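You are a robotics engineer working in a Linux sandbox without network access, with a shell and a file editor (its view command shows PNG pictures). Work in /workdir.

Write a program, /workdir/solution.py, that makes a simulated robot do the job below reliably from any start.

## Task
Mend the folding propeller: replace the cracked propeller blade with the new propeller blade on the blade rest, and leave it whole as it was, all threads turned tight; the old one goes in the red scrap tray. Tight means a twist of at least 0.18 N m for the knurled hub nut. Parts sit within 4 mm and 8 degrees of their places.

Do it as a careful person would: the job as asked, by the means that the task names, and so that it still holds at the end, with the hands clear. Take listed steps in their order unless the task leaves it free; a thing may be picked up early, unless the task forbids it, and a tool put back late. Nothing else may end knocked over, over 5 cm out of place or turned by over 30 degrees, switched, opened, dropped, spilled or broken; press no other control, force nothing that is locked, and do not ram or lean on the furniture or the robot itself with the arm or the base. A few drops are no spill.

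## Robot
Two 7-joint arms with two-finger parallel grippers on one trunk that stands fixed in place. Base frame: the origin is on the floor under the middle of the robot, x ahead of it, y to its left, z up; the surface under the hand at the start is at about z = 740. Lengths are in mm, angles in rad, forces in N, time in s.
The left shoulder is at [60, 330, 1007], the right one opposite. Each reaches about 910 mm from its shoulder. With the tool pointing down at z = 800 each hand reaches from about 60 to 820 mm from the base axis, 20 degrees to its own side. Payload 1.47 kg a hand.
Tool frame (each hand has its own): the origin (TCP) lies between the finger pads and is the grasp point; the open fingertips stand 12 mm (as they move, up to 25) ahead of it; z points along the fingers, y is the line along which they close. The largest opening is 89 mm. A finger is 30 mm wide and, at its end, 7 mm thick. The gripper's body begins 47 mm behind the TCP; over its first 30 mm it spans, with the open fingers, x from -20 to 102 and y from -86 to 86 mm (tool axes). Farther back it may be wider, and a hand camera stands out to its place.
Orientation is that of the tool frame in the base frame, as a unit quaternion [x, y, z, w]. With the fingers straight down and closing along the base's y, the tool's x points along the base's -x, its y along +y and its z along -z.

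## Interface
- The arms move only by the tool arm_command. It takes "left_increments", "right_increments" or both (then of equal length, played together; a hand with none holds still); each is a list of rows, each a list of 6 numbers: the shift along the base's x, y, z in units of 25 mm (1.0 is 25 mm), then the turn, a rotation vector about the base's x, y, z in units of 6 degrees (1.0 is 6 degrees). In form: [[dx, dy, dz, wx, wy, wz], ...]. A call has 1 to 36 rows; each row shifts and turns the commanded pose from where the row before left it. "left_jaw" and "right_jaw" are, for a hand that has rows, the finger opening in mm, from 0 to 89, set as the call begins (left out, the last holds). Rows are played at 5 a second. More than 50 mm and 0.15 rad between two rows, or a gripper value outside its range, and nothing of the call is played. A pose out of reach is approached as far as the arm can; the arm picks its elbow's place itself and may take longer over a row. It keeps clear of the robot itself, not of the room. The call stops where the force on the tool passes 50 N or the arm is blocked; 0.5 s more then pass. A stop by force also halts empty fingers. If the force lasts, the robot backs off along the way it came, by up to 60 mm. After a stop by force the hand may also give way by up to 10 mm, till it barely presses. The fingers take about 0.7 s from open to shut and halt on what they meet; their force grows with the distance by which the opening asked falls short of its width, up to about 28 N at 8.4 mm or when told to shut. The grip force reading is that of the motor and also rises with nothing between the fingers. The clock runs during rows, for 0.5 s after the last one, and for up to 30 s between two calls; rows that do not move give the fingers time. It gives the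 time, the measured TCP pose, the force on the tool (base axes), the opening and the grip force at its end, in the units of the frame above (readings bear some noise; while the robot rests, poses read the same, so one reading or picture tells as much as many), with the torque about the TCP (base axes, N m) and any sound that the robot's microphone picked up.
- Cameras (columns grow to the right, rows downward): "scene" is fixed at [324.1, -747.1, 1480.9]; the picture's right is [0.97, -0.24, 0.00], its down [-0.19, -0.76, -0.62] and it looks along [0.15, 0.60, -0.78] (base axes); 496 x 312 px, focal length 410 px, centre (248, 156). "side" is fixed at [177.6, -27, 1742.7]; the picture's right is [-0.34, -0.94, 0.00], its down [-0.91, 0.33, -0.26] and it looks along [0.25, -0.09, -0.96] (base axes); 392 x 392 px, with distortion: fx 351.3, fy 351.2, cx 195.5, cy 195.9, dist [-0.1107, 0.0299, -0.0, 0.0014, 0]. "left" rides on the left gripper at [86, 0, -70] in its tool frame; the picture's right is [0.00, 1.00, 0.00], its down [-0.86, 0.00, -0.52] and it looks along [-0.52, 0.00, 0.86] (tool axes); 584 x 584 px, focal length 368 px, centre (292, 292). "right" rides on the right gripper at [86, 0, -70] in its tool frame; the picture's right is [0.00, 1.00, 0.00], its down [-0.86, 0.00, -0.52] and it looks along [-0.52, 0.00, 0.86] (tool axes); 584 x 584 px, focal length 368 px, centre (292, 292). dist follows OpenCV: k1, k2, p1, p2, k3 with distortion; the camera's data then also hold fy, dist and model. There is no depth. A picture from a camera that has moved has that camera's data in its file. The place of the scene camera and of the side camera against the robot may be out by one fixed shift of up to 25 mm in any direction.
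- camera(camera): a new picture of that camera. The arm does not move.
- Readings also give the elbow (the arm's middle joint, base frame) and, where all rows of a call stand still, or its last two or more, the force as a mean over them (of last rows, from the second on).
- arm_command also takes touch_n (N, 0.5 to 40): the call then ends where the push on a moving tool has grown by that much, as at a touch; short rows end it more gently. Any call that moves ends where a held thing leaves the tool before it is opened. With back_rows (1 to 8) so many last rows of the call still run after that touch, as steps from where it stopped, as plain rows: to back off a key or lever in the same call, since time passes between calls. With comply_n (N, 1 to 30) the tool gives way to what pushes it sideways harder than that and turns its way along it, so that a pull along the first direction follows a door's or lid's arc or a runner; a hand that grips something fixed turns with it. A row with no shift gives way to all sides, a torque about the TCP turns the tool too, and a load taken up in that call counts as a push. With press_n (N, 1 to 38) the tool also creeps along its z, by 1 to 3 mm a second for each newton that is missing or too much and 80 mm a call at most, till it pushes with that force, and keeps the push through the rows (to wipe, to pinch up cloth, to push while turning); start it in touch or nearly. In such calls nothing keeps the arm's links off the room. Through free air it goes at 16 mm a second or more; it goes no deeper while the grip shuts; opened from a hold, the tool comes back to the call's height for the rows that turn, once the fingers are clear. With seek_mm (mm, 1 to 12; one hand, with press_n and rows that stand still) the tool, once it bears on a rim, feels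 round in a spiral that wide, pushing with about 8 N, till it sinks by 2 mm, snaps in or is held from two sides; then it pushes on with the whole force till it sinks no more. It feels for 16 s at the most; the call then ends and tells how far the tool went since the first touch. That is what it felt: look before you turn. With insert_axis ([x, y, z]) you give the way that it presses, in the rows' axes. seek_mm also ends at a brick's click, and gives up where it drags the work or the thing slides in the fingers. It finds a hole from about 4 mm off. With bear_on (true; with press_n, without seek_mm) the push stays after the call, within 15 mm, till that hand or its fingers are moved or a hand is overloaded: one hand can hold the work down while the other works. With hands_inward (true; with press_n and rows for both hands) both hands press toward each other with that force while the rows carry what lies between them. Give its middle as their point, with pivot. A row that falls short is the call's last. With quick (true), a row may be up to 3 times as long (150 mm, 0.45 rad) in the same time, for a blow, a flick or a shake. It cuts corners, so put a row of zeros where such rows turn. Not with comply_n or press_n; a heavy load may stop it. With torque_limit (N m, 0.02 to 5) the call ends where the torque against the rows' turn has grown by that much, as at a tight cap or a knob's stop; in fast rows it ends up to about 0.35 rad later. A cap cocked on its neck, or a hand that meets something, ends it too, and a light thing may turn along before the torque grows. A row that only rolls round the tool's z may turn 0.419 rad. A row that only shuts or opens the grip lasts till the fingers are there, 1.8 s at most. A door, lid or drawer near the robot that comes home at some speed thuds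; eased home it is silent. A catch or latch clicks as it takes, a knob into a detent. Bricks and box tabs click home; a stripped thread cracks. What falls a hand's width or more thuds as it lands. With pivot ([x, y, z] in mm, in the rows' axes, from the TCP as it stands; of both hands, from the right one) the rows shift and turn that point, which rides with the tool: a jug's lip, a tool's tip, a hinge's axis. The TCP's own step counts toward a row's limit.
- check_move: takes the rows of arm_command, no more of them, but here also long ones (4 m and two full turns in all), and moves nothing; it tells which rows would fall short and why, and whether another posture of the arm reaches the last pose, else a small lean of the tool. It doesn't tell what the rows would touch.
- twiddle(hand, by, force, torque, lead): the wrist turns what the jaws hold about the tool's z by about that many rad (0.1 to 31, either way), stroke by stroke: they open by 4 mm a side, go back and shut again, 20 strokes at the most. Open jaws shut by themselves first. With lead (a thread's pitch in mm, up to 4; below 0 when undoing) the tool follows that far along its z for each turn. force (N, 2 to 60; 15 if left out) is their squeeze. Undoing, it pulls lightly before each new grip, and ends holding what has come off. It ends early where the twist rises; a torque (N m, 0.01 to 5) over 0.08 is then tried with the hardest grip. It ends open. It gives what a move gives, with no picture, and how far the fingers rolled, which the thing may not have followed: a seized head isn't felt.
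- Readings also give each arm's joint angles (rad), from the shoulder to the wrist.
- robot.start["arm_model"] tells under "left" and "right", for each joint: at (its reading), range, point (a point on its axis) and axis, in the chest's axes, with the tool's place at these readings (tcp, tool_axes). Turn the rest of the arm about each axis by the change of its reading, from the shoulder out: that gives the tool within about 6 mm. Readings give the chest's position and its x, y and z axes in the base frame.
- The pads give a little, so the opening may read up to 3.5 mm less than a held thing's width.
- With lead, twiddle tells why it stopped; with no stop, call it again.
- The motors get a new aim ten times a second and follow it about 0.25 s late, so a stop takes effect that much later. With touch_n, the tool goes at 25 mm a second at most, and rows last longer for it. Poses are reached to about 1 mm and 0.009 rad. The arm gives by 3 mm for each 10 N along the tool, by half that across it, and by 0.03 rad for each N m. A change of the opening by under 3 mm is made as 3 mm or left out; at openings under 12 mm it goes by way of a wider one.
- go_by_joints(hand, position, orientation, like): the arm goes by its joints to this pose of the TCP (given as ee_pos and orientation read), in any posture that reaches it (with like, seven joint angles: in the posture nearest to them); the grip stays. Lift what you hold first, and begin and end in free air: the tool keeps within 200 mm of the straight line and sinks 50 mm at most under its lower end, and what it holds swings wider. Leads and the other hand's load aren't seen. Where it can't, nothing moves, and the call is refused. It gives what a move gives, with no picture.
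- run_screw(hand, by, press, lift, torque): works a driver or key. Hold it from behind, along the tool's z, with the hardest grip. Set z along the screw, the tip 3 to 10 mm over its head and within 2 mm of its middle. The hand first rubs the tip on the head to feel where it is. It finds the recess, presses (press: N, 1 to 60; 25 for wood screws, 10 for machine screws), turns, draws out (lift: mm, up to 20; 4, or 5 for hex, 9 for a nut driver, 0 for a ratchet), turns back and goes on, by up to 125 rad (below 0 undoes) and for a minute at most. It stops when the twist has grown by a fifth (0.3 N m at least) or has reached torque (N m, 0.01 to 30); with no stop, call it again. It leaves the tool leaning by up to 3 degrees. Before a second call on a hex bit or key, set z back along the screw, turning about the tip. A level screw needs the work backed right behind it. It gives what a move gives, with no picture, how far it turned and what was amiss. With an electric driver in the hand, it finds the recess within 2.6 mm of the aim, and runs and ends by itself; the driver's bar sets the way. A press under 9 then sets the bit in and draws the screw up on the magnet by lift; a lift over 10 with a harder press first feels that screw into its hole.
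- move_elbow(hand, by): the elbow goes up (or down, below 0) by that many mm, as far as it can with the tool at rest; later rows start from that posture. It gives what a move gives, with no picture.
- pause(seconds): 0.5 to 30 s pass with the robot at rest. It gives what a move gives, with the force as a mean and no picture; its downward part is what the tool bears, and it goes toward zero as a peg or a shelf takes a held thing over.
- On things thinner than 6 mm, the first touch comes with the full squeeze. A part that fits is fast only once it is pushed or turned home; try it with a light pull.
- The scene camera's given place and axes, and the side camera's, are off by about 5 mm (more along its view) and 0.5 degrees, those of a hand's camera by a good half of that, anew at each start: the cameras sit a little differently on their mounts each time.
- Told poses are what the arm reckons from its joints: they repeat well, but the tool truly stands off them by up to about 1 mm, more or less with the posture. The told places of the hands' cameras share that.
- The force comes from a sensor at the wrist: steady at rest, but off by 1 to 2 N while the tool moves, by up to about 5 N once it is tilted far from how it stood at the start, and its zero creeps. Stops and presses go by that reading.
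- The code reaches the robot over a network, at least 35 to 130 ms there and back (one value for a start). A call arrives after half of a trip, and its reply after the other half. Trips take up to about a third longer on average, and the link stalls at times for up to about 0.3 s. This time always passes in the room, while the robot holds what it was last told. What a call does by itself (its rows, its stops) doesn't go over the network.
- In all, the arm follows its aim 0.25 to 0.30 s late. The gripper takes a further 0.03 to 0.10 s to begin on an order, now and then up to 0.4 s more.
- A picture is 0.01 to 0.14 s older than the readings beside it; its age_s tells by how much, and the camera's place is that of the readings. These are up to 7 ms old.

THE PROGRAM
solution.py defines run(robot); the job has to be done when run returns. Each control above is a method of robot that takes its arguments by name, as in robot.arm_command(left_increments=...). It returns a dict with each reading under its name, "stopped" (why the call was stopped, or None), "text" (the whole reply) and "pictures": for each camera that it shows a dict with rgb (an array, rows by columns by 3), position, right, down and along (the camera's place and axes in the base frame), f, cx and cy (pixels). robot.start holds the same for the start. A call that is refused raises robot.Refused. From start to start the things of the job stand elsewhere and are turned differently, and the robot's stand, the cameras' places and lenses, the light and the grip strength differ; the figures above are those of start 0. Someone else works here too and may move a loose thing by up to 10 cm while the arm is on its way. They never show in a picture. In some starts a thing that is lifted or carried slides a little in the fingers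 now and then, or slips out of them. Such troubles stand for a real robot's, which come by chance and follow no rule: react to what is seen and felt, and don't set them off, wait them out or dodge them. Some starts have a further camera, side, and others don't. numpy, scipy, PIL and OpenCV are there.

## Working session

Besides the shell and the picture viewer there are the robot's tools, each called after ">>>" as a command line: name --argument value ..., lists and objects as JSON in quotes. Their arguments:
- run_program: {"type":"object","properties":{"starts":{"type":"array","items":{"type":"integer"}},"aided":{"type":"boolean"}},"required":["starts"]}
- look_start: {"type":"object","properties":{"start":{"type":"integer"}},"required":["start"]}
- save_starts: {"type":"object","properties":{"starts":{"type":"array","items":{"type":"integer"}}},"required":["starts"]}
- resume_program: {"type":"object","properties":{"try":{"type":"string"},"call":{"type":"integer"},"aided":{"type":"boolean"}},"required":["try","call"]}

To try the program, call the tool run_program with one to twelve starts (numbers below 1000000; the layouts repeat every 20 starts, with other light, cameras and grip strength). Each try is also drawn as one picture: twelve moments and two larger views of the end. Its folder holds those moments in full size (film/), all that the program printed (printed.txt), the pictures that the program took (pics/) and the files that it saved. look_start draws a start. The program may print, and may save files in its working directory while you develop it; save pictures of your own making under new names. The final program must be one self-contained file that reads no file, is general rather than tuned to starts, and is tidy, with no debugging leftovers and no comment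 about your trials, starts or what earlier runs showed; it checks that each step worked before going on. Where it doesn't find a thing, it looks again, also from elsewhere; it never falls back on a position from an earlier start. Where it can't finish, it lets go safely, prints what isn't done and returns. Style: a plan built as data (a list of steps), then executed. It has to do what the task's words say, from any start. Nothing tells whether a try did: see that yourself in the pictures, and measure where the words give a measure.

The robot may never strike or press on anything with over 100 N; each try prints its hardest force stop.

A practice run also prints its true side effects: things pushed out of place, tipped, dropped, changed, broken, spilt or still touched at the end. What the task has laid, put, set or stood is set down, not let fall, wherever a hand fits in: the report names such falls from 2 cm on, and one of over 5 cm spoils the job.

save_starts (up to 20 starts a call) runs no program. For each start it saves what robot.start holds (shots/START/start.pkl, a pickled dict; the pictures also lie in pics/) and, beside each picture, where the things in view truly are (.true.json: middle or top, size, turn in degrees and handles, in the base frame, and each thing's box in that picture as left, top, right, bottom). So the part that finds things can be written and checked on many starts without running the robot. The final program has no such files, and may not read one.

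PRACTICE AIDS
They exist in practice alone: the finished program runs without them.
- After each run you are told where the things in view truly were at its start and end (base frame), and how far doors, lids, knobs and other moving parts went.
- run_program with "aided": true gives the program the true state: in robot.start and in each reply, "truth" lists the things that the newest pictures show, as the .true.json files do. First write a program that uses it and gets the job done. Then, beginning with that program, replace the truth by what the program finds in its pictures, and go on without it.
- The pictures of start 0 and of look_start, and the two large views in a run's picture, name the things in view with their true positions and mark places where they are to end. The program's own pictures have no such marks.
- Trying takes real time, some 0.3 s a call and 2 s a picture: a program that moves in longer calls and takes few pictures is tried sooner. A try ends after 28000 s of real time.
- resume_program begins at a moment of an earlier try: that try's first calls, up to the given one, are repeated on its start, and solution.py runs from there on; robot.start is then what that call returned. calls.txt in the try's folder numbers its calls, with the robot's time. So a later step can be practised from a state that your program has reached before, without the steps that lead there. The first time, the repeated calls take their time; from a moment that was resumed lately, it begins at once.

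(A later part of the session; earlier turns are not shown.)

```bash
cd /workdir; cat dev/vis.py
```

```text
"""Mend the folding propeller: swap the cracked blade for the new one and rebuild the hub.

The right arm does the work and its hand camera does all the seeing: wire models of the parts
are fitted to the edges in its pictures. Lengths are in mm and angles in degrees. A pose is a
4 x 4 matrix. A part's frame stands at the middle of its underside (a blade's: under its eye)
with z up and x along it. The hand's frame stands at the TCP with z up the fingers, y along
their closing line and x away from the camera.
"""
import copy
import itertools
from collections import namedtuple
from dataclasses import dataclass, replace

import cv2
import numpy as np
from scipy.spatial.transform import Rotation

TABLE = 740.0
PIN_RADIUS = 27.0                            # from the shaft to each blade's pin
TOOL_TO_HAND = np.diag([-1.0, 1.0, -1.0])


# ---------------------------------------------------------------------------------- poses

def pose(x=0.0, y=0.0, z=0.0, yaw=0.0, pitch=0.0, roll=0.0):
    X = np.eye(4)
    X[:3, :3] = Rotation.from_euler('ZYX', [yaw, pitch, roll], degrees=True).as_matrix()
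    X[:3, 3] = x, y, z
    return X


def moved(X, delta):
    """X shifted by delta[:3] and turned by the rotation vector delta[3:], in its own axes."""
    step = np.eye(4)
    step[:3, :3] = Rotation.from_rotvec(np.radians(delta[3:])).as_matrix()
    step[:3, 3] = delta[:3]
    return X @ step


def apply(X, points):
    return np.asarray(points, float) @ X[:3, :3].T + X[:3, 3]


def inverse(X):
    return np.linalg.inv(X)


def yaw_of(X):
    return np.degrees(np.arctan2(X[1, 0], X[0, 0]))


def tilt_of(X):
    return np.degrees(np.arccos(np.clip(X[2, 2], -1, 1)))


def wrap(angle):
    return (angle + 180) % 360 - 180


def apart(A, B):
    """The horizontal distance between two poses."""
    return np.linalg.norm(A[:2, 3] - B[:2, 3])


def at_height(X, z):
    Y = X.copy()
    Y[2, 3] = z
    return Y


def raised(X, by):
    return at_height(X, X[2, 3] + by)


def levelled(X):
    return pose(*X[:3, 3], yaw_of(X))


def offset(A, B):
    """The delta by which A has to be moved to become B."""
    step = inverse(A) @ B
    return np.r_[step[:3, 3], np.degrees(Rotation.from_matrix(step[:3, :3]).as_rotvec())]


# --------------------------------------------------------------------------------- shapes

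def along(line, count):
    """Evenly spaced points of a polyline, each row with its tangent: x, y, z, tx, ty, tz."""
    line = np.asarray(line, float)
    length = np.r_[0, np.cumsum(np.linalg.norm(np.diff(line, axis=0), axis=1))]

    def at(s):
        return np.stack([np.interp(s, length, column) for column in line.T], axis=1)

    s = (np.arange(count) + 0.5) / count * length[-1]
    tangent = at(s + 0.4) - at(s - 0.4)
    return np.c_[at(s), tangent / np.linalg.norm(tangent, axis=1, keepdims=True)]


def oval(half_x, half_y, radius, z, count):
    """Edge points round a rectangle with rounded corners, anticlockwise."""
    angle = np.radians(np.arange(0.01, 361, 2.5))
    cos, sin = np.cos(angle), np.sin(angle)
    return along(np.c_[radius * cos + np.sign(cos) * (half_x - radius),
                       radius * sin + np.sign(sin) * (half_y - radius), np.full(len(cos), z)], count)


def circle(radius, z, count, x=0.0):
    return oval(radius, radius, radius, z, count) + [x, 0, 0, 0, 0, 0]


def facing(edges, eye, margin=0):
    """Which points of an anticlockwise outline lie on a wall that faces the eye."""
    to_eye = eye - edges[:, :3]
    return to_eye[:, 0] * edges[:, 4] - to_eye[:, 1] * edges[:, 3] > margin


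def unhidden(edges, eye, slabs):
    """The edge points not hidden by slabs, each (half_x, half_y, corner radius, bottom, top)."""
    points, hidden = edges[:, :3], np.zeros(len(edges), bool)
    for half_x, half_y, radius, bottom, top in slabs:
        low = np.maximum(bottom, points[:, 2])
        for share in (0.1, 0.5, 1.0):
            t = (low + share * (top - low) - points[:, 2]) / (eye[2] - points[:, 2])
            crossing = np.abs(points + t[:, None] * (eye - points))[:, :2]
            outside = np.maximum(crossing - [half_x - radius, half_y - radius], 0)
            hidden |= (top > points[:, 2] + 0.5) & (np.hypot(*outside.T) < radius - 0.15)
    return edges[~hidden]


def silhouette(points, eye, count):
    """The outline of a convex body with these surface points, as the eye sees it."""
    ahead = points.mean(0) - eye
    axes = np.linalg.svd(ahead[None])[2]
    seen = (points - eye) @ axes[1:].T / ((points - eye) @ ahead)[:, None]
    hull = cv2.convexHull(np.float32(seen / np.abs(seen).max() * 1000), returnPoints=False)[:, 0]
    return along(points[np.r_[hull, hull[0]]], count)


BASE_TOP = oval(80, 55, 2, 12, 100)
MOTOR = (30, 30, 30, 12, 50)
CLAMP_BOTTOM, CLAMP_TOP = oval(39, 22, 18.6, 0.5, 60), oval(39, 22, 18.6, 7.6, 60)
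CLAMP_PIN_HOLES = np.r_[circle(3.5, 7.8, 12, PIN_RADIUS), circle(3.5, 7.8, 12, -PIN_RADIUS)]
CLAMP_BOSS = np.r_[circle(18.4, 14, 36), circle(3.2, 14, 12)]
NUT_BOTTOM, NUT_TOP = circle(13, 0, 40), np.r_[circle(13, 15, 40), circle(3.25, 15, 20)]
EYE_BOTTOM, EYE_TOP = circle(10.9, 0, 40), np.r_[circle(10.9, 12, 40), circle(3.15, 12, 20)]
CAP_DOME = [circle(22 * np.cos(a) ** 1.17, 22.2 + 25.3 * np.sin(a), 60)
            for a in np.radians(np.arange(0, 90, 4))]
CAP_SKIN = np.concatenate([circle(22, 0, 60)] + CAP_DOME)[:, :3]
CAP_MOUTH = circle(19.3, 0, 60)
TRAY_SKIN = np.r_[oval(119, 49.5, 10, 3, 200), oval(119.5, 50, 10, 29, 200)][:, :3]
# Sections of a blade: distance from the pin, half the width, rise of the leading edge.
AIRFOIL = np.array([[12, 6.6, 0.2], [24, 8, 0.6], [38, 11.2, 1.9], [52, 14.4, 4.3], [66, 15.5, 5.3],
                    [85, 15.4, 5.1], [115, 13.1, 3.5], [147, 10, 1.8], [160, 7.4, 1.1], [170, 2.7, 0.3]])
BLADE_RIM = np.r_[AIRFOIL * [1, -1, -1], AIRFOIL[::-1]] + [0, 0, 6]
BLADE_LINES = np.concatenate(
    [along(BLADE_RIM, 100)]
    + [along([[s, -w, 6.8 - w / 6], [s, w, 6.8 + w / 6]], 5)                 # the white stripes
       for s, w in ((147.1, 8), (153.9, 7), (158.5, 6), (165, 4))])


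def base_edges(eye):
    """The stand's foot. Its near walls mirror the table, so only the far edges are sharp."""
    return unhidden(BASE_TOP[~facing(BASE_TOP, eye, 15)], eye, [MOTOR])


def whole_stand_edges(eye):
    clamp = np.r_[CLAMP_TOP, CLAMP_PIN_HOLES] + [0, 0, 70, 0, 0, 0]
    cap = [(22, 22, 22, 78, 108), (18, 18, 18, 108, 118), (11, 11, 11, 118, 125)]
    return unhidden(np.r_[base_edges(eye), clamp], eye, cap)


def clamp_edges(eye):
    edges = np.r_[CLAMP_BOTTOM[facing(CLAMP_BOTTOM, eye)], CLAMP_TOP, CLAMP_PIN_HOLES, CLAMP_BOSS]
    return unhidden(edges, eye, [(18.4, 18.4, 18.4, 8, 14)])


def overturned_clamp_edges(eye):
    lower, upper = (edges + [0, 0, 6.2, 0, 0, 0] for edges in (CLAMP_BOTTOM, CLAMP_TOP))
    return np.r_[lower[facing(lower, eye)], upper, CLAMP_PIN_HOLES + [0, 0, 6.2, 0, 0, 0], circle(3.2, 14, 12)]


def nut_edges(eye):
    return np.r_[NUT_BOTTOM[facing(NUT_BOTTOM, eye)], NUT_TOP]


def fallen_cap_edges(eye):
    """The cap's dome is heavy: fallen over, it lies with the dome toward -x and its mouth half up."""
    X = pose(z=22, pitch=-135) @ pose(z=-23.5)
    eye = apply(inverse(X), eye)
    edges = np.r_[silhouette(CAP_SKIN, eye, 100), CAP_MOUTH if eye[2] < -10 else CAP_MOUTH[:0]]
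    return np.c_[apply(X, edges[:, :3]), edges[:, 3:] @ X[:3, :3].T]


def blade_edges(eye):
    if eye[2] < 6:                           # a blade looks the same from both its faces
        flip, shift = np.array([1, -1, -1] * 2), np.array([0, 0, 12, 0, 0, 0])
        return blade_edges(eye * flip[:3] + shift[:3]) * flip + shift
    bottom = EYE_BOTTOM[facing(EYE_BOTTOM, eye) & (EYE_BOTTOM[:, 0] < 7)]
    return np.r_[bottom, EYE_TOP, unhidden(BLADE_LINES, eye, [(11, 11, 11, 0, 12)])]


class Shape:
    """How a thing looks: its edges from a given eye point, its colour and its plan view."""

    def __init__(self, edges, colour, plan, level, yaws, cell):
        self.edges, self.colour = edges, colour
        self.plan = plan[:, :2]              # its outline from above
        self.level = level                   # the height at which that outline shows
        self.yaws, self.cell = yaws, cell    # the steps of a search for it


HALF_TURN, FULL_TURN = np.arange(0, 180, 5), np.arange(0, 360, 4)
BASE = Shape(base_edges, 'blue', BASE_TOP, 12, HALF_TURN, 3)
WHOLE_STAND = Shape(whole_stand_edges, 'blue', BASE_TOP, 12, HALF_TURN, 3)
TRAY = Shape(lambda eye: silhouette(TRAY_SKIN, eye, 120), 'red', TRAY_SKIN[200:], 24, HALF_TURN, 4)
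CAP = Shape(lambda eye: silhouette(CAP_SKIN, eye, 120), 'orange', CAP_SKIN[:60], 21, [0], 2)
CLAMP = Shape(clamp_edges, 'gold', CLAMP_TOP, 7, HALF_TURN[::2], 2)
NUT = Shape(nut_edges, 'grey', NUT_TOP[:40], 15, [0], 1)
BLADE = Shape(blade_edges, 'grey', np.r_[BLADE_RIM, EYE_TOP[5:35, :3]], 8, FULL_TURN, 2)
FALLEN_CAP = Shape(fallen_cap_edges, 'orange', fallen_cap_edges(np.array([0, 0, 1e4]))[:100], 26, FULL_TURN, 2)
OVERTURNED_CLAMP = Shape(overturned_clamp_edges, 'gold', CLAMP_TOP, 14, CLAMP.yaws, 2)


# ------------------------------------------------------------------------------- pictures

def fingertips(opening):
    """How far the fingertips stand under the TCP."""
    return np.interp(opening, [44, 60, 89], [25, 22, 13])


class View:
    """A picture of the hand camera, with the hand's pose and opening when it was taken."""

    def __init__(self, picture, hand, opening, mount, tint=None):
        self.rgb = np.asarray(picture['rgb'])[..., :3].astype(np.float32)
        self.focal, self.centre = picture['f'], np.array([picture['cx'], picture['cy']]) - 0.5
        told = np.eye(4)
        told[:3, :3] = Rotation.from_matrix(
            np.c_[picture['right'], picture['down'], picture['along']]).as_matrix()
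        told[:3, 3] = picture['position']
        self.camera, self.hand, self.opening = moved(told, mount), hand, opening
        upper = self.rgb[:int(0.6 * len(self.rgb)):2, ::2].reshape(-1, 3)
        pale = (upper.min(1) >= 0.65 * upper.max(1)) & (upper.sum(1) >= np.percentile(upper.sum(1), 40))
        white = np.median(upper[pale] if pale.any() else upper, axis=0) + 1     # the table's colour
        self.tint = white / white[1] if tint is None else tint
        self.white = self.tint * white[1]
        smooth = cv2.GaussianBlur(self.rgb / white[1], (0, 0), 0.8)
        self.slope = [cv2.Sobel(smooth, cv2.CV_32F, 1 - k, k, scale=1 / 8) for k in (0, 1)]

    def remounted(self, shift):
        other = copy.copy(self)
        other.camera = moved(self.camera, shift)
        return other

    def project(self, points):
        q = apply(inverse(self.camera), points)
        return self.focal * q[:, :2] / np.maximum(q[:, 2:], 1) + self.centre

    def shows(self, points):
        """Which points lie in the picture and are not behind the fingers."""
        u, v = self.project(points).T
        rows, columns = self.rgb.shape[:2]
        inside = (u > 4) & (u < columns - 5) & (v > 4) & (v < rows - 22)
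        eye = apply(inverse(self.hand), self.camera[:3, 3])
        ray = apply(inverse(self.hand), points) - eye
        t = np.minimum((15 - eye[0]) / np.maximum(ray[:, 0], 1e-6),
                       (eye[2] + fingertips(self.opening) + 1) / np.maximum(-ray[:, 2], 1e-6))
        end = eye + np.minimum(t, 1)[:, None] * ray
        return inside & ~((end[:, 0] > -16.5) & (np.abs(end[:, 1]) > self.opening / 2 - 1))

    def faces(self, X):
        """Whether the camera looks at the top or the underside of a thing at this pose."""
        eye = apply(inverse(X), self.camera[:3, 3])
        return abs(eye[2]) > 0.45 * np.linalg.norm(eye)

    def sharpness(self, pixels, normals, offsets):
        """The strength of edges across the normals, at these offsets from the pixels."""
        where = np.float32(pixels[:, None] + offsets[None, :, None] * normals[:, None])
        du, dv = (cv2.remap(s, where[..., 0], where[..., 1], cv2.INTER_LINEAR) for s in self.slope)
        nu, nv = normals[:, 0, None, None], normals[:, 1, None, None]
        across, lengthwise = du * nu + dv * nv, dv * nu - du * nv
        return np.maximum(np.linalg.norm(across, axis=2) - 0.7 * np.linalg.norm(lengthwise, axis=2), 0)

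    def sample(self, grid):
        """The colours at a grid of points, as shares of the table's, and which of them are seen."""
        points = grid.reshape(-1, 3)
        where = np.float32(self.project(points)).reshape(*grid.shape[:2], 2)
        rgb = cv2.remap(cv2.GaussianBlur(self.rgb, (0, 0), 0.7), where[..., 0], where[..., 1],
                        cv2.INTER_LINEAR, borderMode=cv2.BORDER_REPLICATE)
        return np.float32((rgb + 8) / (self.white + 8)), self.shows(points).reshape(grid.shape[:2])

    def share(self, colour, points):
        """The share of the points in view that have this colour."""
        rgb, seen = self.sample(np.asarray(points)[None])
        return (coloured(rgb, colour) & seen).sum() / max(seen.sum(), 1)


def coloured(rgb, colour):
    light = np.log(rgb[..., 1])
    red, blue = np.log(rgb[..., 0]) - light, np.log(rgb[..., 2]) - light
    return {'blue': (blue > 0.11) & (red < -0.02) & (light < -0.5),
            'red': (red > 0.5) & (blue > -0.33 * red),
            'orange': (red > 0.43) & (red < 0.95) & (blue < -0.38 * red),
            'gold': (red > 0.05) & (red < 0.48) & (blue < -0.55),
            'grey': (abs(red) < 0.12) & (abs(blue + 0.1) < 0.21) & (light < -0.15) & (light > -1.1),
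            'table': (abs(red) < 0.08) & (abs(blue + 0.06) < 0.14) & (light > -0.65)}[colour]


def plane_grid(x_range, y_range, z, cell):
    x, y = np.meshgrid(np.arange(*x_range, cell), np.arange(*y_range, cell))
    return np.dstack([x, y, np.full(x.shape, z)]).astype(float)


def edge_field(rgb):
    """Edge strength from 0 to 1, as a vector at twice the angle of the edge's normal."""
    smooth = cv2.GaussianBlur(rgb, (0, 0), 0.7)
    dx, dy = (cv2.Sobel(smooth, cv2.CV_32F, 1 - k, k, scale=1 / 8) for k in (0, 1))
    energy = (dx * dx + dy * dy).sum(2)
    field = np.dstack([(dx * dx - dy * dy).sum(2), 2 * (dx * dy).sum(2)])
    return field / (energy + 0.002)[..., None]


def match_edges(shape, X, view, reach):
    """Pair the shape's edge points with the picture's edges up to reach pixels away.

    Returns the edge points in view, their places in the camera's frame, their normals in the picture,
    the distances to the edges found, and those edges' strength from 0 to 1.
    """
    edges = shape.edges(apply(inverse(X), view.camera[:3, 3]))
    edges = edges[view.shows(apply(X, edges[:, :3]))]
    if len(edges) < 5:
        return None
    points = apply(X, edges[:, :3])
    pixels = view.project(points)
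    tangent = view.project(apply(X, edges[:, :3] + 0.2 * edges[:, 3:])) - pixels
    normals = tangent[:, ::-1] * [1, -1] / (np.linalg.norm(tangent, axis=1, keepdims=True) + 1e-9)
    offsets = np.arange(-reach - 1, reach + 1.1, 0.5)
    profile = view.sharpness(pixels, normals, offsets)
    middle = profile[:, 2:-2]
    strength = middle / (middle + 0.02) * (middle >= profile[:, 1:-3]) * (middle > profile[:, 3:-1])
    row, best = np.arange(len(edges)), (strength * np.exp(-0.5 * (offsets[2:-2] / reach) ** 2)).argmax(1)
    before, peak, after = (profile[row, best + k] for k in (0, 2, 4))
    fraction = np.clip(0.5 * (before - after) / np.minimum(before - 2 * peak + after, -1e-6), -0.5, 0.5)
    return (edges, apply(inverse(view.camera), points), normals, offsets[best + 2] + fraction,
            strength[row, best])


def adjust(shape, views, guess, spreads, start, reach):
    """Least squares on the edges. Returns how far the shape and the camera are off their guesses.

    Both are given as shifts and turns in their own axes, twelve numbers in all. The spreads say
    how far each number is expected to go; a spread of 0 holds it fixed.
    """
    spreads, delta = np.array(spreads, float), np.array(start, float)
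    free = spreads > 0
    for r in [r for r in (16, 13, 10, 7, 5, 4, 3) if r <= reach] + [2, 2, 1.5, 1.5]:
        X = moved(guess, delta[:6])
        normal = np.diag(spreads[free] ** -2)
        pull = -normal @ delta[free]
        for view in views:
            view = view.remounted(delta[6:])
            matches = match_edges(shape, X, view, r)
            if matches is None:
                continue
            edges, q, normals, miss, strength = matches
            push = view.focal / q[:, 2:] * np.c_[normals, -(normals * q[:, :2]).sum(1) / q[:, 2]]
            own = push @ (inverse(view.camera) @ X)[:3, :3]
            J = np.c_[own, np.radians(np.cross(edges[:, :3], own)), -push, -np.radians(np.cross(q, push))][:, free]
            weight = strength ** 2 / (1 + (2 * miss / r) ** 2) / max(0.6, 0.3 * r) ** 2
            normal += J.T @ (weight[:, None] * J)
            pull += J.T @ (weight * miss)
        delta[free] += np.linalg.solve(normal, pull)
    return delta


def fit(shape, views, guess, spread, rounds=1, needed=0.6):
    """The shape's pose near guess that suits the views best, and the support for it.

    Each of the rounds tries again from starts all round the best pose so far.
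    """
    spreads = np.r_[spread, np.zeros(6)]

    def attempt(start):
        delta = adjust(shape, views, guess, spreads, start, 10)
        return np.mean([support(shape, moved(guess, delta[:6]), view, needed) for view in views]), delta

    score, delta = attempt(np.zeros(12))
    for _ in range(rounds):
        if score > 0.85:
            break
        steps = [sign * 1.5 * step for step in np.diag(spreads)[spreads > 1] for sign in (1, -1)]
        score, delta = max([(score, delta)] + [attempt(delta + step) for step in steps], key=lambda a: a[0])
    return moved(guess, delta[:6]), score


def support(shape, X, view, needed=0.6):
    """From 0 to 1: how well the picture's edges bear out the shape at this pose.

    Lengthwise and crosswise edges count alike, and each kind is marked down where less than the
    needed share of it is in view.
    """
    matches = match_edges(shape, X, view, 2)
    if matches is None:
        return 0.0
    seen, _, _, miss, strength = matches
    borne_out = np.minimum(1.6 * strength, 1) * np.exp(-miss ** 2 / 2)
    every = shape.edges(apply(inverse(X), view.camera[:3, 3]))
    kinds = [[(abs(edges[:, 3]) > abs(edges[:, 4])) == lengthwise for edges in (seen, every)]
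             for lengthwise in (True, False)]
    return float(np.mean([borne_out[some].sum() / max(some.sum(), needed * whole.sum(), 1)
                          for some, whole in kinds]))


def flat(points, z):
    return np.c_[points[:, :2], np.full(len(points), z)]


def colour_share(shape, X, view):
    """How much of the shape's inside has its colour."""
    middle = shape.plan.mean(0)
    inside = np.concatenate([middle + k * (shape.plan - middle) for k in (0.6, 0.8)])
    return view.share(shape.colour, apply(X, flat(inside, shape.level)))


def candidates(shape, view, z, count=4):
    """The likeliest level poses of the shape round the hand, standing at height z."""
    middle, radius = view.hand[:2, 3], 40 + 0.85 * (view.hand[2, 3] - TABLE)
    cell, centre = shape.cell, (shape.plan.max(0) + shape.plan.min(0)) / 2
    half = int(np.linalg.norm(shape.plan - centre, axis=1).max() / cell) + 6
    span = radius + half * cell + np.linalg.norm(centre)
    grid = plane_grid(middle[0] + np.array([-span, span]), middle[1] + np.array([-span, span]),
                      z + shape.level, cell)
    rgb, seen = view.sample(grid)
    layers = np.float32(np.dstack([edge_field(rgb), coloured(rgb, shape.colour)]) * seen[..., None])
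    layers = cv2.GaussianBlur(layers, (0, 0), 0.8)
    edges = shape.edges(np.array([0.01, 0.02, 1e4]))
    best, best_yaw = np.full(grid.shape[:2], -1.0), np.zeros(grid.shape[:2])
    for yaw in shape.yaws:
        turn = pose(yaw=yaw)[:2, :2]
        body = np.zeros((2 * half + 1,) * 2, np.float32)
        cv2.fillPoly(body, [np.int32(np.round((shape.plan - centre) @ turn.T / cell)) + half], 1)
        fringe = cv2.dilate(body, np.ones((9, 9))) - body
        template = np.zeros(body.shape + (3,), np.float32)
        template[..., 2] = 0.6 * (body / body.sum() - 0.7 * fringe / fringe.sum())
        column, row = np.int32(np.round((edges[:, :2] - centre) @ turn.T / cell)).T + half
        angle = 2 * (np.arctan2(edges[:, 4], edges[:, 3]) + np.radians(yaw + 90))
        np.add.at(template, (row, column), np.c_[np.cos(angle), np.sin(angle), 0 * angle] / len(edges))
        score = cv2.matchTemplate(layers, template, cv2.TM_CCORR)
        score = np.pad(score, half, constant_values=-1)
        best_yaw[score > best] = yaw
        best = np.maximum(best, score)
    found = []
    while len(found) < count and best.max() > 0.15:
        row, column = np.unravel_index(best.argmax(), best.shape)
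        found.append(pose(*grid[row, column, :2], z, best_yaw[row, column]) @ pose(*-centre))
        cv2.circle(best, (int(column), int(row)), max(half // 3, 4), -1.0, -1)
    return found


def tumbles(shape, view):
    """Rough poses of the shape in the view: lying on the table, or higher up, aslant or on edge."""
    eye = view.camera[:3, 3]

    def lifted(point, by):
        return point + (eye - point) * by / (eye[2] - point[2])

    if shape is not BLADE:
        turns = (0, -50, 50) if shape is FALLEN_CAP else (0,)
        return [pose(*lifted(X[:3, 3], by), yaw_of(X) + turn) for z in (TABLE + 15, TABLE + 75)
                for X in candidates(shape, view, z) for by in (-15, 0, 15, 30) for turn in turns]
    poses = []
    for X, rises in itertools.product(candidates(shape, view, TABLE + 4),
                                      ((0, 0), (12, 0), (0, 25), (35, 0), (65, 0), (55, 45))):
        root, tip = map(lifted, apply(X, [[0, 0, 6], [170, 0, 6]]), rises)
        dx, dy, dz = tip - root
        yaw, pitch = np.degrees(np.arctan2([dy, -dz], [dx, np.hypot(dx, dy)]))
        poses += [pose(*(root + tip) / 2, yaw, pitch, roll) @ pose(-85, 0, -6) for roll in (0, -45, 45, 90)]
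    return poses


class TableMap:
    """How far each place on the table is from the nearest thing or edge, as the views show it."""
    CELL, X_RANGE, Y_RANGE = 4, (100, 900), (-780, 500)

    def __init__(self, views):
        self.grid = plane_grid(self.X_RANGE, self.Y_RANGE, TABLE, self.CELL)
        taken, known = np.zeros(self.grid.shape[:2], bool), np.zeros(self.grid.shape[:2], bool)
        for view in views:
            rgb, seen = view.sample(self.grid)
            smooth = np.linalg.norm(edge_field(rgb), axis=2) < 0.55
            taken |= seen & ~(smooth & coloured(rgb, 'table'))
            known |= seen
        _, labels, stats, _ = cv2.connectedComponentsWithStats(np.uint8(taken | ~known))
        free = (labels == 0) | (stats[labels, cv2.CC_STAT_AREA] < 8)
        self.room = self.CELL * cv2.distanceTransform(np.pad(np.uint8(free), 1), cv2.DIST_L2, 5)[1:-1, 1:-1]

    def clearance(self, points):
        cells = np.int32(np.round((points[..., :2] - self.grid[0, 0, :2]) / self.CELL))
        return self.room[np.clip(cells[..., 1], 0, len(self.room) - 1),
                         np.clip(cells[..., 0], 0, self.room.shape[1] - 1)]
```

```bash
cd /workdir; sed -n 333,568p dev/ctl.py
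```

```text
class Job:
    """What is known of the work place, and the actions that the plan is made of."""

    def __init__(self, robot):
        self.arm = Arm(robot)
        self.cap = Part('spinner cap', CAP, pose(z=78), 47, round_holds(28, 44),
                        entry=21, home=3, touch=8, lying=(1, 1, 0), swaying=(1, 3, 0))
        self.nut = Part('hub nut', NUT, pose(z=84), 15, round_holds(27, 26),
                        entry=26, home=16, touch=4, lying=(1, 1, 0), swaying=(1, 3, 0))
        self.clamp = Part('blade clamp', CLAMP, pose(z=70), 14,
                          [Hold(0, 0, 25, 44), Hold(0, 180, 25, 44),
                           Hold(0, 90, 19, 73, spare=True), Hold(0, -90, 19, 73, spare=True)],
                          entry=40, home=3, touch=6, lying=(1, 1, 5), swaying=(1, 3, 3))
        self.cap.may_fall(shape=FALLEN_CAP, holds=[Hold(0, 0, 32, 44), Hold(0, 180, 32, 44, spare=True)],
                          lying=(0, 6, 8), swaying=(0, 4, 3))
        self.clamp.may_fall(shape=OVERTURNED_CLAMP, lying=(3, 3, 5),
                            holds=[Hold(0, 90, 20, 76), Hold(0, -90, 20, 76),
                                   Hold(0, 0, 27, 44, spare=True), Hold(0, 180, 27, 44, spare=True)])
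        self.old = blade('cracked blade', pose(PIN_RADIUS, 0, 58), cracked=True)
        self.new = blade('new blade', pose(PIN_RADIUS, 0, 58))
        self.other = blade('other blade', pose(-PIN_RADIUS, 0, 58, 180))
        self.parts = [self.cap, self.nut, self.clamp, self.old, self.other, self.new]
        self.stand = self.tray = self.table = None
        self.overviews = []
        self.bad_spots = []

    # Finding things

    def look_both_ways(self, x, y):
        """Two views of a place from opposite sides."""
        vantages = [within_reach(pose(max(x, 330), y, 1040, yaw)) for yaw in (90, -90)]
        return [self.arm.glance_from(H) for H in sorted(vantages, key=lambda H: abs(self.arm.turn_to(H)))]

    def search(self, near):
        """Pairs of views: first of one place, then of all the table."""
        return (self.look_both_ways(*spot) for spot in [near[:2, 3]] + SEARCH_SPOTS)

    def locate(self, name, shape, yaw, views=()):
        """Spot the stand or the tray in one of the views, or search for it, and measure it from over it."""
        def spot(view):
            fits = [fit(shape, [view], X, [8, 8, 0, 0, 0, 4], rounds=0) for X in candidates(shape, view, TABLE)]
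            fits = [(X, score) for X, score in fits if score > 0.55 and colour_share(shape, X, view) > 0.35]
            return turned_like(max(fits, key=lambda f: f[1])[0], yaw) if fits else None

        for view in itertools.chain(views, itertools.chain.from_iterable(self.search(self.arm.aim))):
            place = spot(view)
            if place is not None:
                place = spot(self.arm.glance_from(place @ pose(-40, 0, 300)))
            if place is not None:
                return place
        raise Trouble(f'the {name} is nowhere to be seen')

    def remeasure_stand(self):
        """The stand's place, seen from beside it so that nothing in the fingers can hide it."""
        stand = self.stand
        for _ in range(3):
            x, y = stand[:2, 3]
            views = self.look_both_ways(x + np.copysign(110, 450 - x), y)
            stand, score = fit(BASE, views, stand, [4, 4, 0, 0, 0, 3], 2)
            if score > SEEN:
                return stand
            stand = self.locate('motor stand', BASE, yaw_of(self.stand), views)
        raise Trouble('the motor stand is not to be made out')

    def check_stand(self, view):
        """Make sure that the stand is where it was, or follow it. Returns how it has moved."""
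        stand, score = fit(BASE, [view], self.stand, [3, 3, 0, 0, 0, 2], needed=0.4)
        if score < 0.45 or np.abs(offset(self.stand, stand)).max() > 1.5:
            stand = self.remeasure_stand()
        if np.abs(offset(self.stand, stand)).max() <= 1.5:
            return np.eye(4)
        shift = stand @ inverse(self.stand)
        for part in self.parts:
            if part.place is not None and self.on_hub(part.place):
                part.place = shift @ part.place
        self.stand = stand
        return shift

    def could_be(self, part, X):
        """Whether the part could lie like this: only the stand props it up high, and only the hub on edge."""
        rim = apply(X, flat(part.shape.plan, 6))
        propped = np.linalg.norm(rim[:, :2] - self.stand[:2, 3], axis=1).min() < 70
        bottom, top = rim[:, 2].min() - TABLE, rim[:, 2].max() - TABLE
        twins = [other.place for other in self.parts if other is not part and other.shape is part.shape]
        return (bottom > -12 and (propped or bottom < 25 and top < 60) and (abs(X[2, 2]) > 0.6 or self.on_hub(X))
                and all(twin is None or np.linalg.norm(X[:3, 3] - twin[:3, 3]) > 20 for twin in twins))

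    def sightings(self, part, views):
        """The places at which the views agree in showing the part, with their support; the best first."""
        spread = np.r_[5, 5, 6, np.sign(part.lying) * [12, 8, 5]]

        def credible(X):                     # seen edge-on, a blade looks like any straight line
            return self.could_be(part, X) and any(
                part.matches(view, X) and (view.faces(X) or self.on_hub(X)) for view in views)

        def fitted(guess, rounds):           # what one view alone shows has to be plainer
            rim = apply(guess, flat(part.shape.plan, 6))
            witnesses = [view for view in views if view.shows(rim).mean() > 0.3] or views
            X, score = fit(part.shape, witnesses, guess, spread, rounds)
            return X, score - 0.15 * (len(views) - len(witnesses))

        def best(guesses, rounds, count):
            fits = sorted((fitted(X, rounds) for X in guesses), key=lambda f: -f[1])
            return [(X, score) for X, score in fits if credible(X)][:count]

        guesses = [X for view in views for X in tumbles(part.shape, view) if self.could_be(part, X)]
        rough = best(guesses, rounds=0, count=4)
        return [(X, score) for X, score in best([X for X, _ in rough], rounds=2, count=2) if score > 0.55]

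    def plan_grip(self, part, place):
        """Choose the hold on the part at this place for which the hand has room. Returns the hand's pose."""
        obstacles = self.obstacles(part)

        def merit(hold):
            H = part.hand_at(place, hold)
            room = 0 if self.on_axis(part, place) else (
                min(gap(H, hand_boxes(hold), obstacles), 8)
                + 0.3 * min(self.table.clearance(apply(H, outline(BODY))).min(), 10))
            suits_seat = part.is_round or workable(part.hand_at(self.stand @ part.seat, hold))
            misses = sum(other.along == hold.along and (other.turn - hold.turn) % 180 == 0 for other in part.missed)
            return (room + 5 * suits_seat + 100 * workable(H) - 0.02 * abs(hold.turn) - 12 * hold.spare
                    - 3 * misses - 2 * part.missed.count(hold))

        part.hold = max(part.holds, key=merit)
        return part.hand_at(place, part.hold)

    def look_closely(self, part, lead):
        """Look for the part from just over the lead. Returns whether it is there."""
        for _ in range(3):
            view = self.arm.look_from(raised(self.plan_grip(part, lead), HOVER), part.opening)
            if self.on_hub(lead):
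                lead = self.check_stand(view) @ lead
            spread = [4, 4, 3]
            if self.on_axis(part, lead):
                lead, spread = pose(*(self.stand @ part.seat)[:2, 3], lead[2, 3], yaw_of(lead)), [0.2, 0.2, 3]
            lead, score = fit(part.shape, [view], lead, np.r_[spread, part.lying], 2, needed=0.4)
            if score < SEEN or not (part.matches(view, lead) and self.could_be(part, lead)):
                return False
            part.place = lead
            if np.abs(offset(view.hand, raised(self.plan_grip(part, lead), HOVER))).max() < 8:
                return True
        return False

    def find(self, part):
        """Measure the part's place, searching for it if need be. Returns the form in which it lies."""
        def leads(views):
            found = [(score, form, X) for form in part.forms for X, score in self.sightings(form, views)]
            return [lead[1:] for lead in sorted(found, key=lambda lead: -lead[0])]

        known = [(form, form.place) for form in part.forms if form.place is not None]
        last = known[0][1] if known else self.arm.aim @ part.grip
        sighted = itertools.chain.from_iterable(map(leads, self.search(last)))
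        for form, lead in itertools.chain(sighted, known) if part.missed else itertools.chain(known, sighted):
            if self.look_closely(form, lead if form.shape.yaws is FULL_TURN else turned_like(lead, yaw_of(last))):
                for other in set(part.forms) - {form}:
                    other.place = None
                return form
        raise Trouble(f'the {part.name} is nowhere to be seen')

    def measure_grip(self, part, view):
        """See how the part sits in the fingers. It may have slid, and a blade may have sagged."""
        fits = []
        for sag in (0, 12, 24, 36, 48) if part.shape is BLADE else (0,):
            guess = view.hand @ part.grip @ pose(pitch=sag)
            fits.append(fit(part.shape, [view], guess, np.r_[3, 1, 3, part.swaying], 3, 0.45))
            if fits[-1][1] > 0.7:
                break
        X, score = max(fits, key=lambda f: f[1])
        if score < 0.5:
            raise Trouble(f'the {part.name} is not to be made out in the fingers')
        part.grip = inverse(view.hand) @ X

    def obstacles(self, but):
        """Points on top of all things whose places are known, but for one part."""
        tops = [part.tops() for part in self.parts if part is not but and part.place is not None]
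        return np.concatenate(tops + [apply(self.stand, STAND_TOPS), apply(self.tray, TRAY_RIM)])

    # Where a part has got to

    def on_hub(self, place):
        return apart(place, self.stand) < 50 and place[2, 3] > TABLE + 50

    def on_axis(self, part, place):
        """Whether a part at this place sits upright on its own shaft or pin."""
        return self.on_hub(place) and apart(place, self.stand @ part.seat) < 3 and tilt_of(place) < 12

    def is_on(self, part):
        low = part.place[2, 3] < TABLE + part.seat[2, 3] + part.home
        snapped = self.arm.sounds.rfind('snap') > self.arm.sounds.rfind('pop')
        return self.on_axis(part, part.place) and low and (snapped or part is not self.cap)

    def is_off(self, part):
        return part.place[2, 3] < TABLE + 4 and tilt_of(part.place) < 8

    def is_in_tray(self, part):
        x, y, z = apply(inverse(self.tray) @ part.place, flat(part.shape.plan, 0)).T
        return np.abs(x).max() < 118 and np.abs(y).max() < 48 and z.mean() < 20

    # Handling parts

    def reach_for(self, part):
        """Bring the open fingers down round the part."""
        grip = self.plan_grip(part, part.place)
        part.missed.append(part.hold)
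        self.arm.travel(raised(grip, HOVER), part.opening)
        self.close_in(part, grip)

    def close_in(self, part, grip):
        if self.arm.feel(grip[2, 3], touch=8):
            if self.arm.aim[2, 3] > grip[2, 3] + 9:
                raise Trouble(f'the fingers met something over the {part.name}')
            self.arm.move(raised(self.arm.aim, 1.5))

    def check_hold(self, part, any_width=False):
        """Make sure that the shut fingers have the part between them."""
        if not (1 if any_width else part.hold.width - 9) < self.arm.opening < part.hold.width + 5:
            self.let_go(part)
            raise Trouble(f'the fingers did not close on the {part.name}')
        self.arm.held = part

    def let_go(self, part):
        self.arm.held = None
        self.arm.set_opening(part.opening)

    def take(self, part):
        """Grip the part, lift it, and see how it sits in the fingers."""
        arm = self.arm
        self.reach_for(part)
        relative = inverse(arm.hand) @ part.place
        yaw, pitch, roll = Rotation.from_matrix(relative[:3, :3]).as_euler('ZYX', degrees=True)
        on_edge = abs(roll) > 45
        part.grip = pose(relative[0, 3], 0, relative[2, 3], *((0, 0) if part.is_round else (yaw, pitch)), 90 * on_edge)
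        if part is self.nut and self.is_on(part):
            self.unscrew()
        else:
```

```bash
cd /workdir; cat dev/hook.py dev/tumblehook.py dev/drophook.py dev/lg.sh dev/chk.sh; cat dev/u0.py
```

```text
# ---- development logging
import pickle as _pk, sys as _sys, time as _time, builtins as _b, traceback as _tb
_LOG = open('log.txt', 'w'); np.set_printoptions(precision=2, suppress=True, linewidth=200)
def _log(*a): _LOG.write(' '.join(str(x) for x in a) + '\n'); _LOG.flush()
def print(*a): _log('PRINT', *a); _b.print(*a)
def _e6(X): return np.r_[X[:3, 3], Rotation.from_matrix(X[:3, :3]).as_euler('ZYX', degrees=True)[::-1]].round(1)
_N = {id(v): k for k, v in list(globals().items()) if isinstance(v, Shape)}
_S = dict(n=0, pic=0, truth=None)
_call = Arm.call
def _c(self, control, **a):
    _S['n'] += 1; self.reading['stopped'] = None
    try: return _call(self, control, **a)
    finally:
        r = self.reading; f = _sys._getframe(1); names = []
        while f and f.f_code.co_name != 'carry_out':
            if not f.f_code.co_name.startswith('_') and f.f_code.co_name != 'play': names.append(f.f_code.co_name)
            f = f.f_back
        known = ('t:', 'left_', 'right_', 'chest', 'left joints', 'right joints', 'stops so', 'stopped', 'truth')
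        extra = ' | '.join(l for l in r['text'].split('\n') if l and not l.startswith(known))[:300] if control != 'camera' else ''
        _log(f"{_S['n']:3d} {'<'.join(names[:4]):44s} t={r['t']:.0f} {_e6(self.hand)} F={r['right_contact_force']} w={r['right_width']} j3={r['right_joint angles'][2]:.1f} j7={np.degrees(r['right_joint angles'][6]):.0f}", (r.get('stopped') or '')[:130], extra)
Arm.call = _c
_look = Arm.look
def _l(self):
    v = _look(self); _S['pic'] += 1; v.n = _S['pic']; p = dict(self.reading['pictures']['right'])
    p.update(truth=self.reading.get('truth'), right_pos=self.reading['right_ee_pos'], right_quat=self.reading['right_orientation'], right_width=self.opening, mount=self.mount, tint=self.tint)
    _S['truth'] = p['truth']
    _pk.dump(p, open(f'v_{v.n:03d}.pkl', 'wb')); _log('    PIC', v.n); return v
Arm.look = _l
_fit = fit
def fit(shape, views, guess, spread, rounds=1, needed=0.6):
    X, s = _fit(shape, views, guess, spread, rounds, needed); who = _sys._getframe(1); nm = who.f_code.co_name
    _log(f'    FIT {_N[id(shape)]} {nm} pic{views[0].n} s={s:.2f} col={colour_share(shape, X, views[0]):.2f} X={_e6(X)} d={offset(guess, X).round(1)}'); return X, s
_mg = Job.measure_grip
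def _m(self, part, view): _mg(self, part, view); _log('    GRIP', part.name, _e6(part.grip))
Job.measure_grip = _m
_co = carry_out
def carry_out(job, step):
    t = _time.process_time(); _log('==', step.words); ok = _co(job, step)
    _log('== done', ok, f'cpu {_time.process_time() - t:.1f}', *(('mount', job.arm.mount, 'stand', _e6(job.stand)) if 'find the prop' in step.words and ok else ())); return ok
_run = run
def run(robot):
    try: _run(robot)
    except Exception: _log(_tb.format_exc()); raise

# ---- development: tumble the parts on purpose, to exercise the recovery
_T = set(); _sa = Job.set_aside; _init = Job.__init__
def _i(self, robot):
    _init(self, robot); self._holds = self.clamp.holds; self.clamp.holds = [Hold(0, 90, 20, 76), Hold(0, -90, 20, 76)]
Job.__init__ = _i
def _s(self, part, leaning=False):
    angles = {self.cap: [110], self.nut: [90, 75], self.clamp: [95, 80]}.get(part)
    if leaning or not angles or part in _T: return _sa(self, part, leaning)
    _T.add(part); _log('TUMBLE', part.name)
    try: self.turn_over(part, angles)
    finally:
        if part is self.clamp: part.holds = self._holds
    _log('TUMBLED', part.name)
Job.set_aside = _s
_find = Job.find
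def _f(self, part):
    form = _find(self, part)
    T = [(t.get('centre'), t.get('tilt')) for t in _S['truth'] or [] if part.name.split()[-1] in t['name']]
    _log('FOUND', part.name, part.forms.index(form), _e6(form.place), T); return form
Job.find = _f

# ---- development: let go of things on purpose, to exercise the recovery
_D = dict(part=None, left=None, rng=None, done={})
_play = Arm.play
def _p(self, rows, side='right', **o):
    if _D['rng'] is None: _D['rng'] = np.random.default_rng(int(self.robot.start['pictures']['right']['rgb'].sum()) % 100000)
    if self.held is not _D['part']:
        _D['part'], _D['left'] = self.held, None
        if self.held:
            n = _D['done'].get(self.held.name, 0); rng = _D['rng']
            if rng.random() < _CHANCE.get(self.held.name, 0) and n < 1:
                _D['left'] = rng.uniform(25, 130) if rng.random() < 0.7 else rng.uniform(130, 400)
    if _D['left'] is not None:
        d = np.cumsum(25 * np.linalg.norm(np.array(rows)[:, :3], axis=1))
        if d[-1] < _D['left']: _D['left'] -= d[-1]
        else:
            k = int(np.argmax(d >= _D['left'])); _D['left'] = None; name = self.held.name
            _D['done'][name] = 1
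            if k:
                st = _play(self, rows[:k], side, **o)
                if st: return st
            _log('DROP', name, _e6(self.hand)); _b.print('DROP', name, _e6(self.hand)[:3])
            _play(self, rows[k:k + 2] + [STILL], side, right_jaw=self.opening + 7)
            _play(self, [STILL] * 3, side, right_jaw=0)
            return 'x'
    return _play(self, rows, side, **o)
Arm.play = _p
_CHANCE = {'spinner cap': 0.3, 'hub nut': 0.3, 'blade clamp': 0.3, 'cracked blade': 0.8, 'new blade': 0.4}
#!/bin/bash
# lg.sh run pattern lines
grep -v 'FIT [A-Z]* <gen\|look<look\|look<take' $1/log.txt | awk -v p="$2" '$0~p{f=1} f' | sed 's/stopped in row [0-9]* (right hand)://; s/; the commanded.*//; s/  */ /g' | cut -c1-${4:-170} | head -${3:-50}
#!/bin/bash
# chk.sh NNN : what each try printed
for d in runs/$1_*; do echo "$d: $(sed 's/While trying to //' $d/printed.txt | uniq -c | tr -s ' ' | tr '\n' '|' | cut -c1-400)"; done
import sys,pickle,glob,os,time; sys.path.insert(0,'dev')
exec(open('/workdir/dev/vis.py').read()+open('/workdir/dev/ctl.py').read())
np.set_printoptions(precision=2,suppress=True,linewidth=200)
def load(d,n,mount=None):
    f=f'{d}/v_{n:03d}.pkl'; p=pickle.load(open(f,'rb')); H=np.eye(4); H[:3,:3]=Rotation.from_quat(p['right_quat']).as_matrix()@TOOL_TO_HAND; H[:3,3]=p['right_pos']
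    v=View(p,H,p['right_width'],p['mount'] if mount is None else mount,p['tint']); v.truth=p.get('truth'); v.name=f; v.mount=p['mount']; return v
def e6(X): return np.r_[X[:3,3],Rotation.from_matrix(X[:3,:3]).as_euler('ZYX',degrees=True)[::-1]]
def X6(x,y,z,r,p,yw): return pose(x,y,z,yw)@moved(np.eye(4),[0,0,0,0,p,0])@moved(np.eye(4),[0,0,0,r,0,0])
def draw(v,shape,X,S=450,txt=''):
    m=match_edges(shape,X,v,2)
    if m is None: return cv2.resize(v.rgb[...,::-1].astype(np.uint8),(S,S))
    uv=v.project(apply(X,m[0][:,:3])); c=(uv.min(0)+uv.max(0))/2; r=(uv.max(0)-uv.min(0)).max()/2+12
    k=S/(2*r); M=np.array([[k,0,-k*(c[0]-r)],[0,k,-k*(c[1]-r)]])
    im=cv2.warpAffine(v.rgb[...,::-1].astype(np.uint8),M,(S,S),flags=cv2.INTER_CUBIC)
    for p,d,w in zip(uv,m[3],m[4]): cv2.circle(im,tuple(int(round(a)) for a in (M[:,:2]@p+M[:,2])),1,(0,255,0) if w>.3 and abs(d)<1 else (255,0,255),-1)
    cv2.putText(im,v.name[9:-4]+' '+txt,(2,14),0,0.45,(0,255,255),1); return im
def sheet(T,n,out='/tmp/m.png'):
    T=list(T)
    while len(T)%n: T.append(T[0]*0)
    cv2.imwrite(out,np.vstack([np.hstack(T[i:i+n]) for i in range(0,len(T),n)]))
def show(items,n=4,S=440):
    T=[]
    for d,k in items:
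        v=load(d,k); im=cv2.resize(v.rgb[...,::-1].astype(np.uint8),(S,S),interpolation=cv2.INTER_AREA); cv2.putText(im,v.name[9:-4],(2,14),0,0.5,(0,255,255),1); T.append(im)
    sheet(T,n)
if __name__=='__main__':
    d=glob.glob(f'runs/*{sys.argv[1]}')[-1] if not os.path.isdir(sys.argv[1]) else sys.argv[1]
    ks=[int(a) for a in sys.argv[2:]]; show([(d,k) for k in ks],min(4,len(ks)),584 if len(ks)<4 else 440)
```

```bash
cd /workdir; dev/chk.sh 031; dev/lg.sh runs/031_start3 'TUMBLE spinner' 70 190 | grep -v 'FIT.*fitted'
```

```text
runs/031_start0:  1 lift off the blade clamp: there is no room on the table for the blade clamp.| 1 The propeller is mended, and the cracked blade is in the scrap tray.|
runs/031_start11:  1 undo the hub nut: the hub nut slipped out of the fingers.| 1 The propeller is mended, and the cracked blade is in the scrap tray.|
runs/031_start14:  1 pull off the spinner cap: the spinner cap slipped out of the fingers.| 2 lift off the blade clamp: the blade clamp slipped out of the fingers.| 1 lift off the blade clamp: there is no room on the table for the blade clamp.| 1 lift off the blade clamp: the fingers did not close on the blade clamp.| 1 lift off the blade clamp: there is no room on the table for the blade clamp.| 1 snap the spinner
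runs/031_start17:  1 pull off the spinner cap: the spinner cap does not stay where it is put.| 7 pull off the spinner cap: the spinner cap is not to be made out in the fingers.| 1 Not done: pull off the spinner cap; undo the hub nut; lift off the blade clamp; make room over the scrap tray; put the cracked blade in the scrap tray; put the new blade on its pin; set the new blade straight; set the other blade straight
runs/031_start3:  2 pull off the spinner cap: the spinner cap is not to be made out in the fingers.| 6 pull off the spinner cap: something lies where the spinner cap was to go.| 8 take the hand clear: something lies where the spinner cap was to go.| 1 Not done: pull off the spinner cap; undo the hub nut; lift off the blade clamp; make room over the scrap tray; put the cracked blade in the scrap tray; put the new b
runs/031_start8:  1 undo the hub nut: the hub nut slipped out of the fingers.| 2 undo the hub nut: the hand fell short.| 3 undo the hub nut: the hub nut is nowhere to be seen.| 1 undo the hub nut: something is in the way of the hand.| 1 undo the hub nut: the hub nut is nowhere to be seen.| 1 Not done: undo the hub nut; lift off the blade clamp; make room over the scrap tray; put the cracked blade in the scrap tray
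TUMBLE spinner cap
 45 move<travel<lay<set_aside t=112 [580.2 -95.8 914.9 0. 0.2 -87.5] F=[0.0, 0.0, 0.1] w=44.1 j3=0.2 j7=-65 
 46 feel<travel<lay<set_aside t=118 [579.7 -95.8 790.7 0. 0.2 -87.5] F=[0.4, 0.0, 0.4] w=44.1 j3=0.2 j7=-62 
 47 feel<lay<set_aside<turn_over t=122 [580.2 -96. 769. 0. 0.2 -87.5] F=[0.3, 0.0, 0.5] w=44.1 j3=0.2 j7=-62 the force on the tool changed by as much as was asked
 48 set_opening<let_go<lay<set_aside t=123 [580.2 -96. 769. 0. 0.2 -87.5] F=[0.3, 0.0, 0.2] w=60.0 j3=0.2 j7=-62 
 49 move<rise<travel<look_from t=125 [580.5 -95.9 823.2 0. 0.2 -87.5] F=[0.1, -0.1, 0.3] w=60.0 j3=0.2 j7=-63 
 50 move<travel<look_from<look_closely t=126 [581.2 -97. 823.2 0. 0.2 -87.5] F=[0.1, 0.2, 0.1] w=60.0 j3=0.2 j7=-63 
 PIC 15
 FIT CAP look_closely pic15 s=0.93 col=1.00 X=[581.1 -97.3 738.6 -0. 0.4 -87.5] d=[ 0.8 -0.1 -1.4 -0. 0.4 -0. ]
 52 move<rise<travel<turn_over t=128 [581. -96.7 915.1 0.1 0.1 -87.5] F=[0.3, 0.0, 0.0] w=60.0 j3=0.3 j7=-64 
 53 move<travel<turn_over<bring t=129 [580. -85.6 914.7 0. 0.2 -87.5] F=[0.2, 0.0, -0.1] w=60.0 j3=0.3 j7=-63 
 54 feel<travel<turn_over<bring t=134 [580.3 -85.4 824.9 0. 0.2 -87.5] F=[-0.2, -0.1, 0.2] w=60.0 j3=0.2 j7=-61 
 55 move<turn_over<bring t=136 [580.3 -85.4 824.7 -0.1 -34.2 -87.6] F=[-1.0, 0.5, 2.7] w=60.0 j3=0.1 j7=-44 
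 56 feel<close_in<turn_over<bring t=139 [581.1 -86.1 769.7 -0. -34.2 -87.7] F=[-0.9, 0.6, 2.0] w=60.0 j3=0.1 j7=-42 
 57 set_opening<turn_over<bring t=140 [580.7 -85.7 769.8 -0. -34.2 -87.7] F=[-0.9, 0.6, 2.1] w=44.1 j3=0.1 j7=-41 
 58 move<rise<turn_over<bring t=142 [580.1 -86. 825.3 0. -34.1 -87.6] F=[-1.1, 0.5, 2.2] w=44.1 j3=0.1 j7=-44 
 59 move<turn_over<bring t=146 [ 581.6 -108.4 809.9 -0.1 76.2 -87.5] F=[2.5, -0.6, -2.9] w=44.1 j3=0.9 j7=-134 
 60 feel<turn_over<bring t=150 [ 581.6 -107.5 773.6 0.1 76. -87.3] F=[2.3, -0.4, -2.0] w=44.1 j3=0.8 j7=-136 the force on the tool changed by as much as was asked
 61 set_opening<let_go<turn_over<bring t=152 [ 581.7 -107.5 773.6 -0.1 76. -87.6] F=[2.3, -0.4, -2.4] w=60.0 j3=0.8 j7=-136 
 62 move<rise<turn_over<bring t=153 [ 581.4 -108.1 830.4 0.1 76. -87.3] F=[2.4, -0.7, -3.0] w=60.0 j3=0.9 j7=-133 
 63 move<turn_over<bring t=156 [582. -96.5 840.1 0. 0. -87.6] F=[0.3, 0.5, 0.0] w=60.0 j3=0.3 j7=-61 
TUMBLED spinner cap
 64 move<rise<travel<look_from t=160 [ 581.6 -97.1 1039.8 0. 0.2 -87.6] F=[0.4, -0.4, -0.1] w=60.0 j3=0.3 j7=-64 
 65 move<travel<look_from<glance_from t=161 [ 582.4 -98. 1039.8 0. 0.2 -89.7] F=[0.3, 0.0, 0.2] w=88.7 j3=0.3 j7=-62 
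 PIC 16
 67 move<travel<look_from<glance_from t=166 [ 582.5 -97.6 1040.8 0.1 -0.1 90. ] F=[0.5, 0.1, -0.3] w=88.7 j3=-0.0 j7=114 
 PIC 17
```

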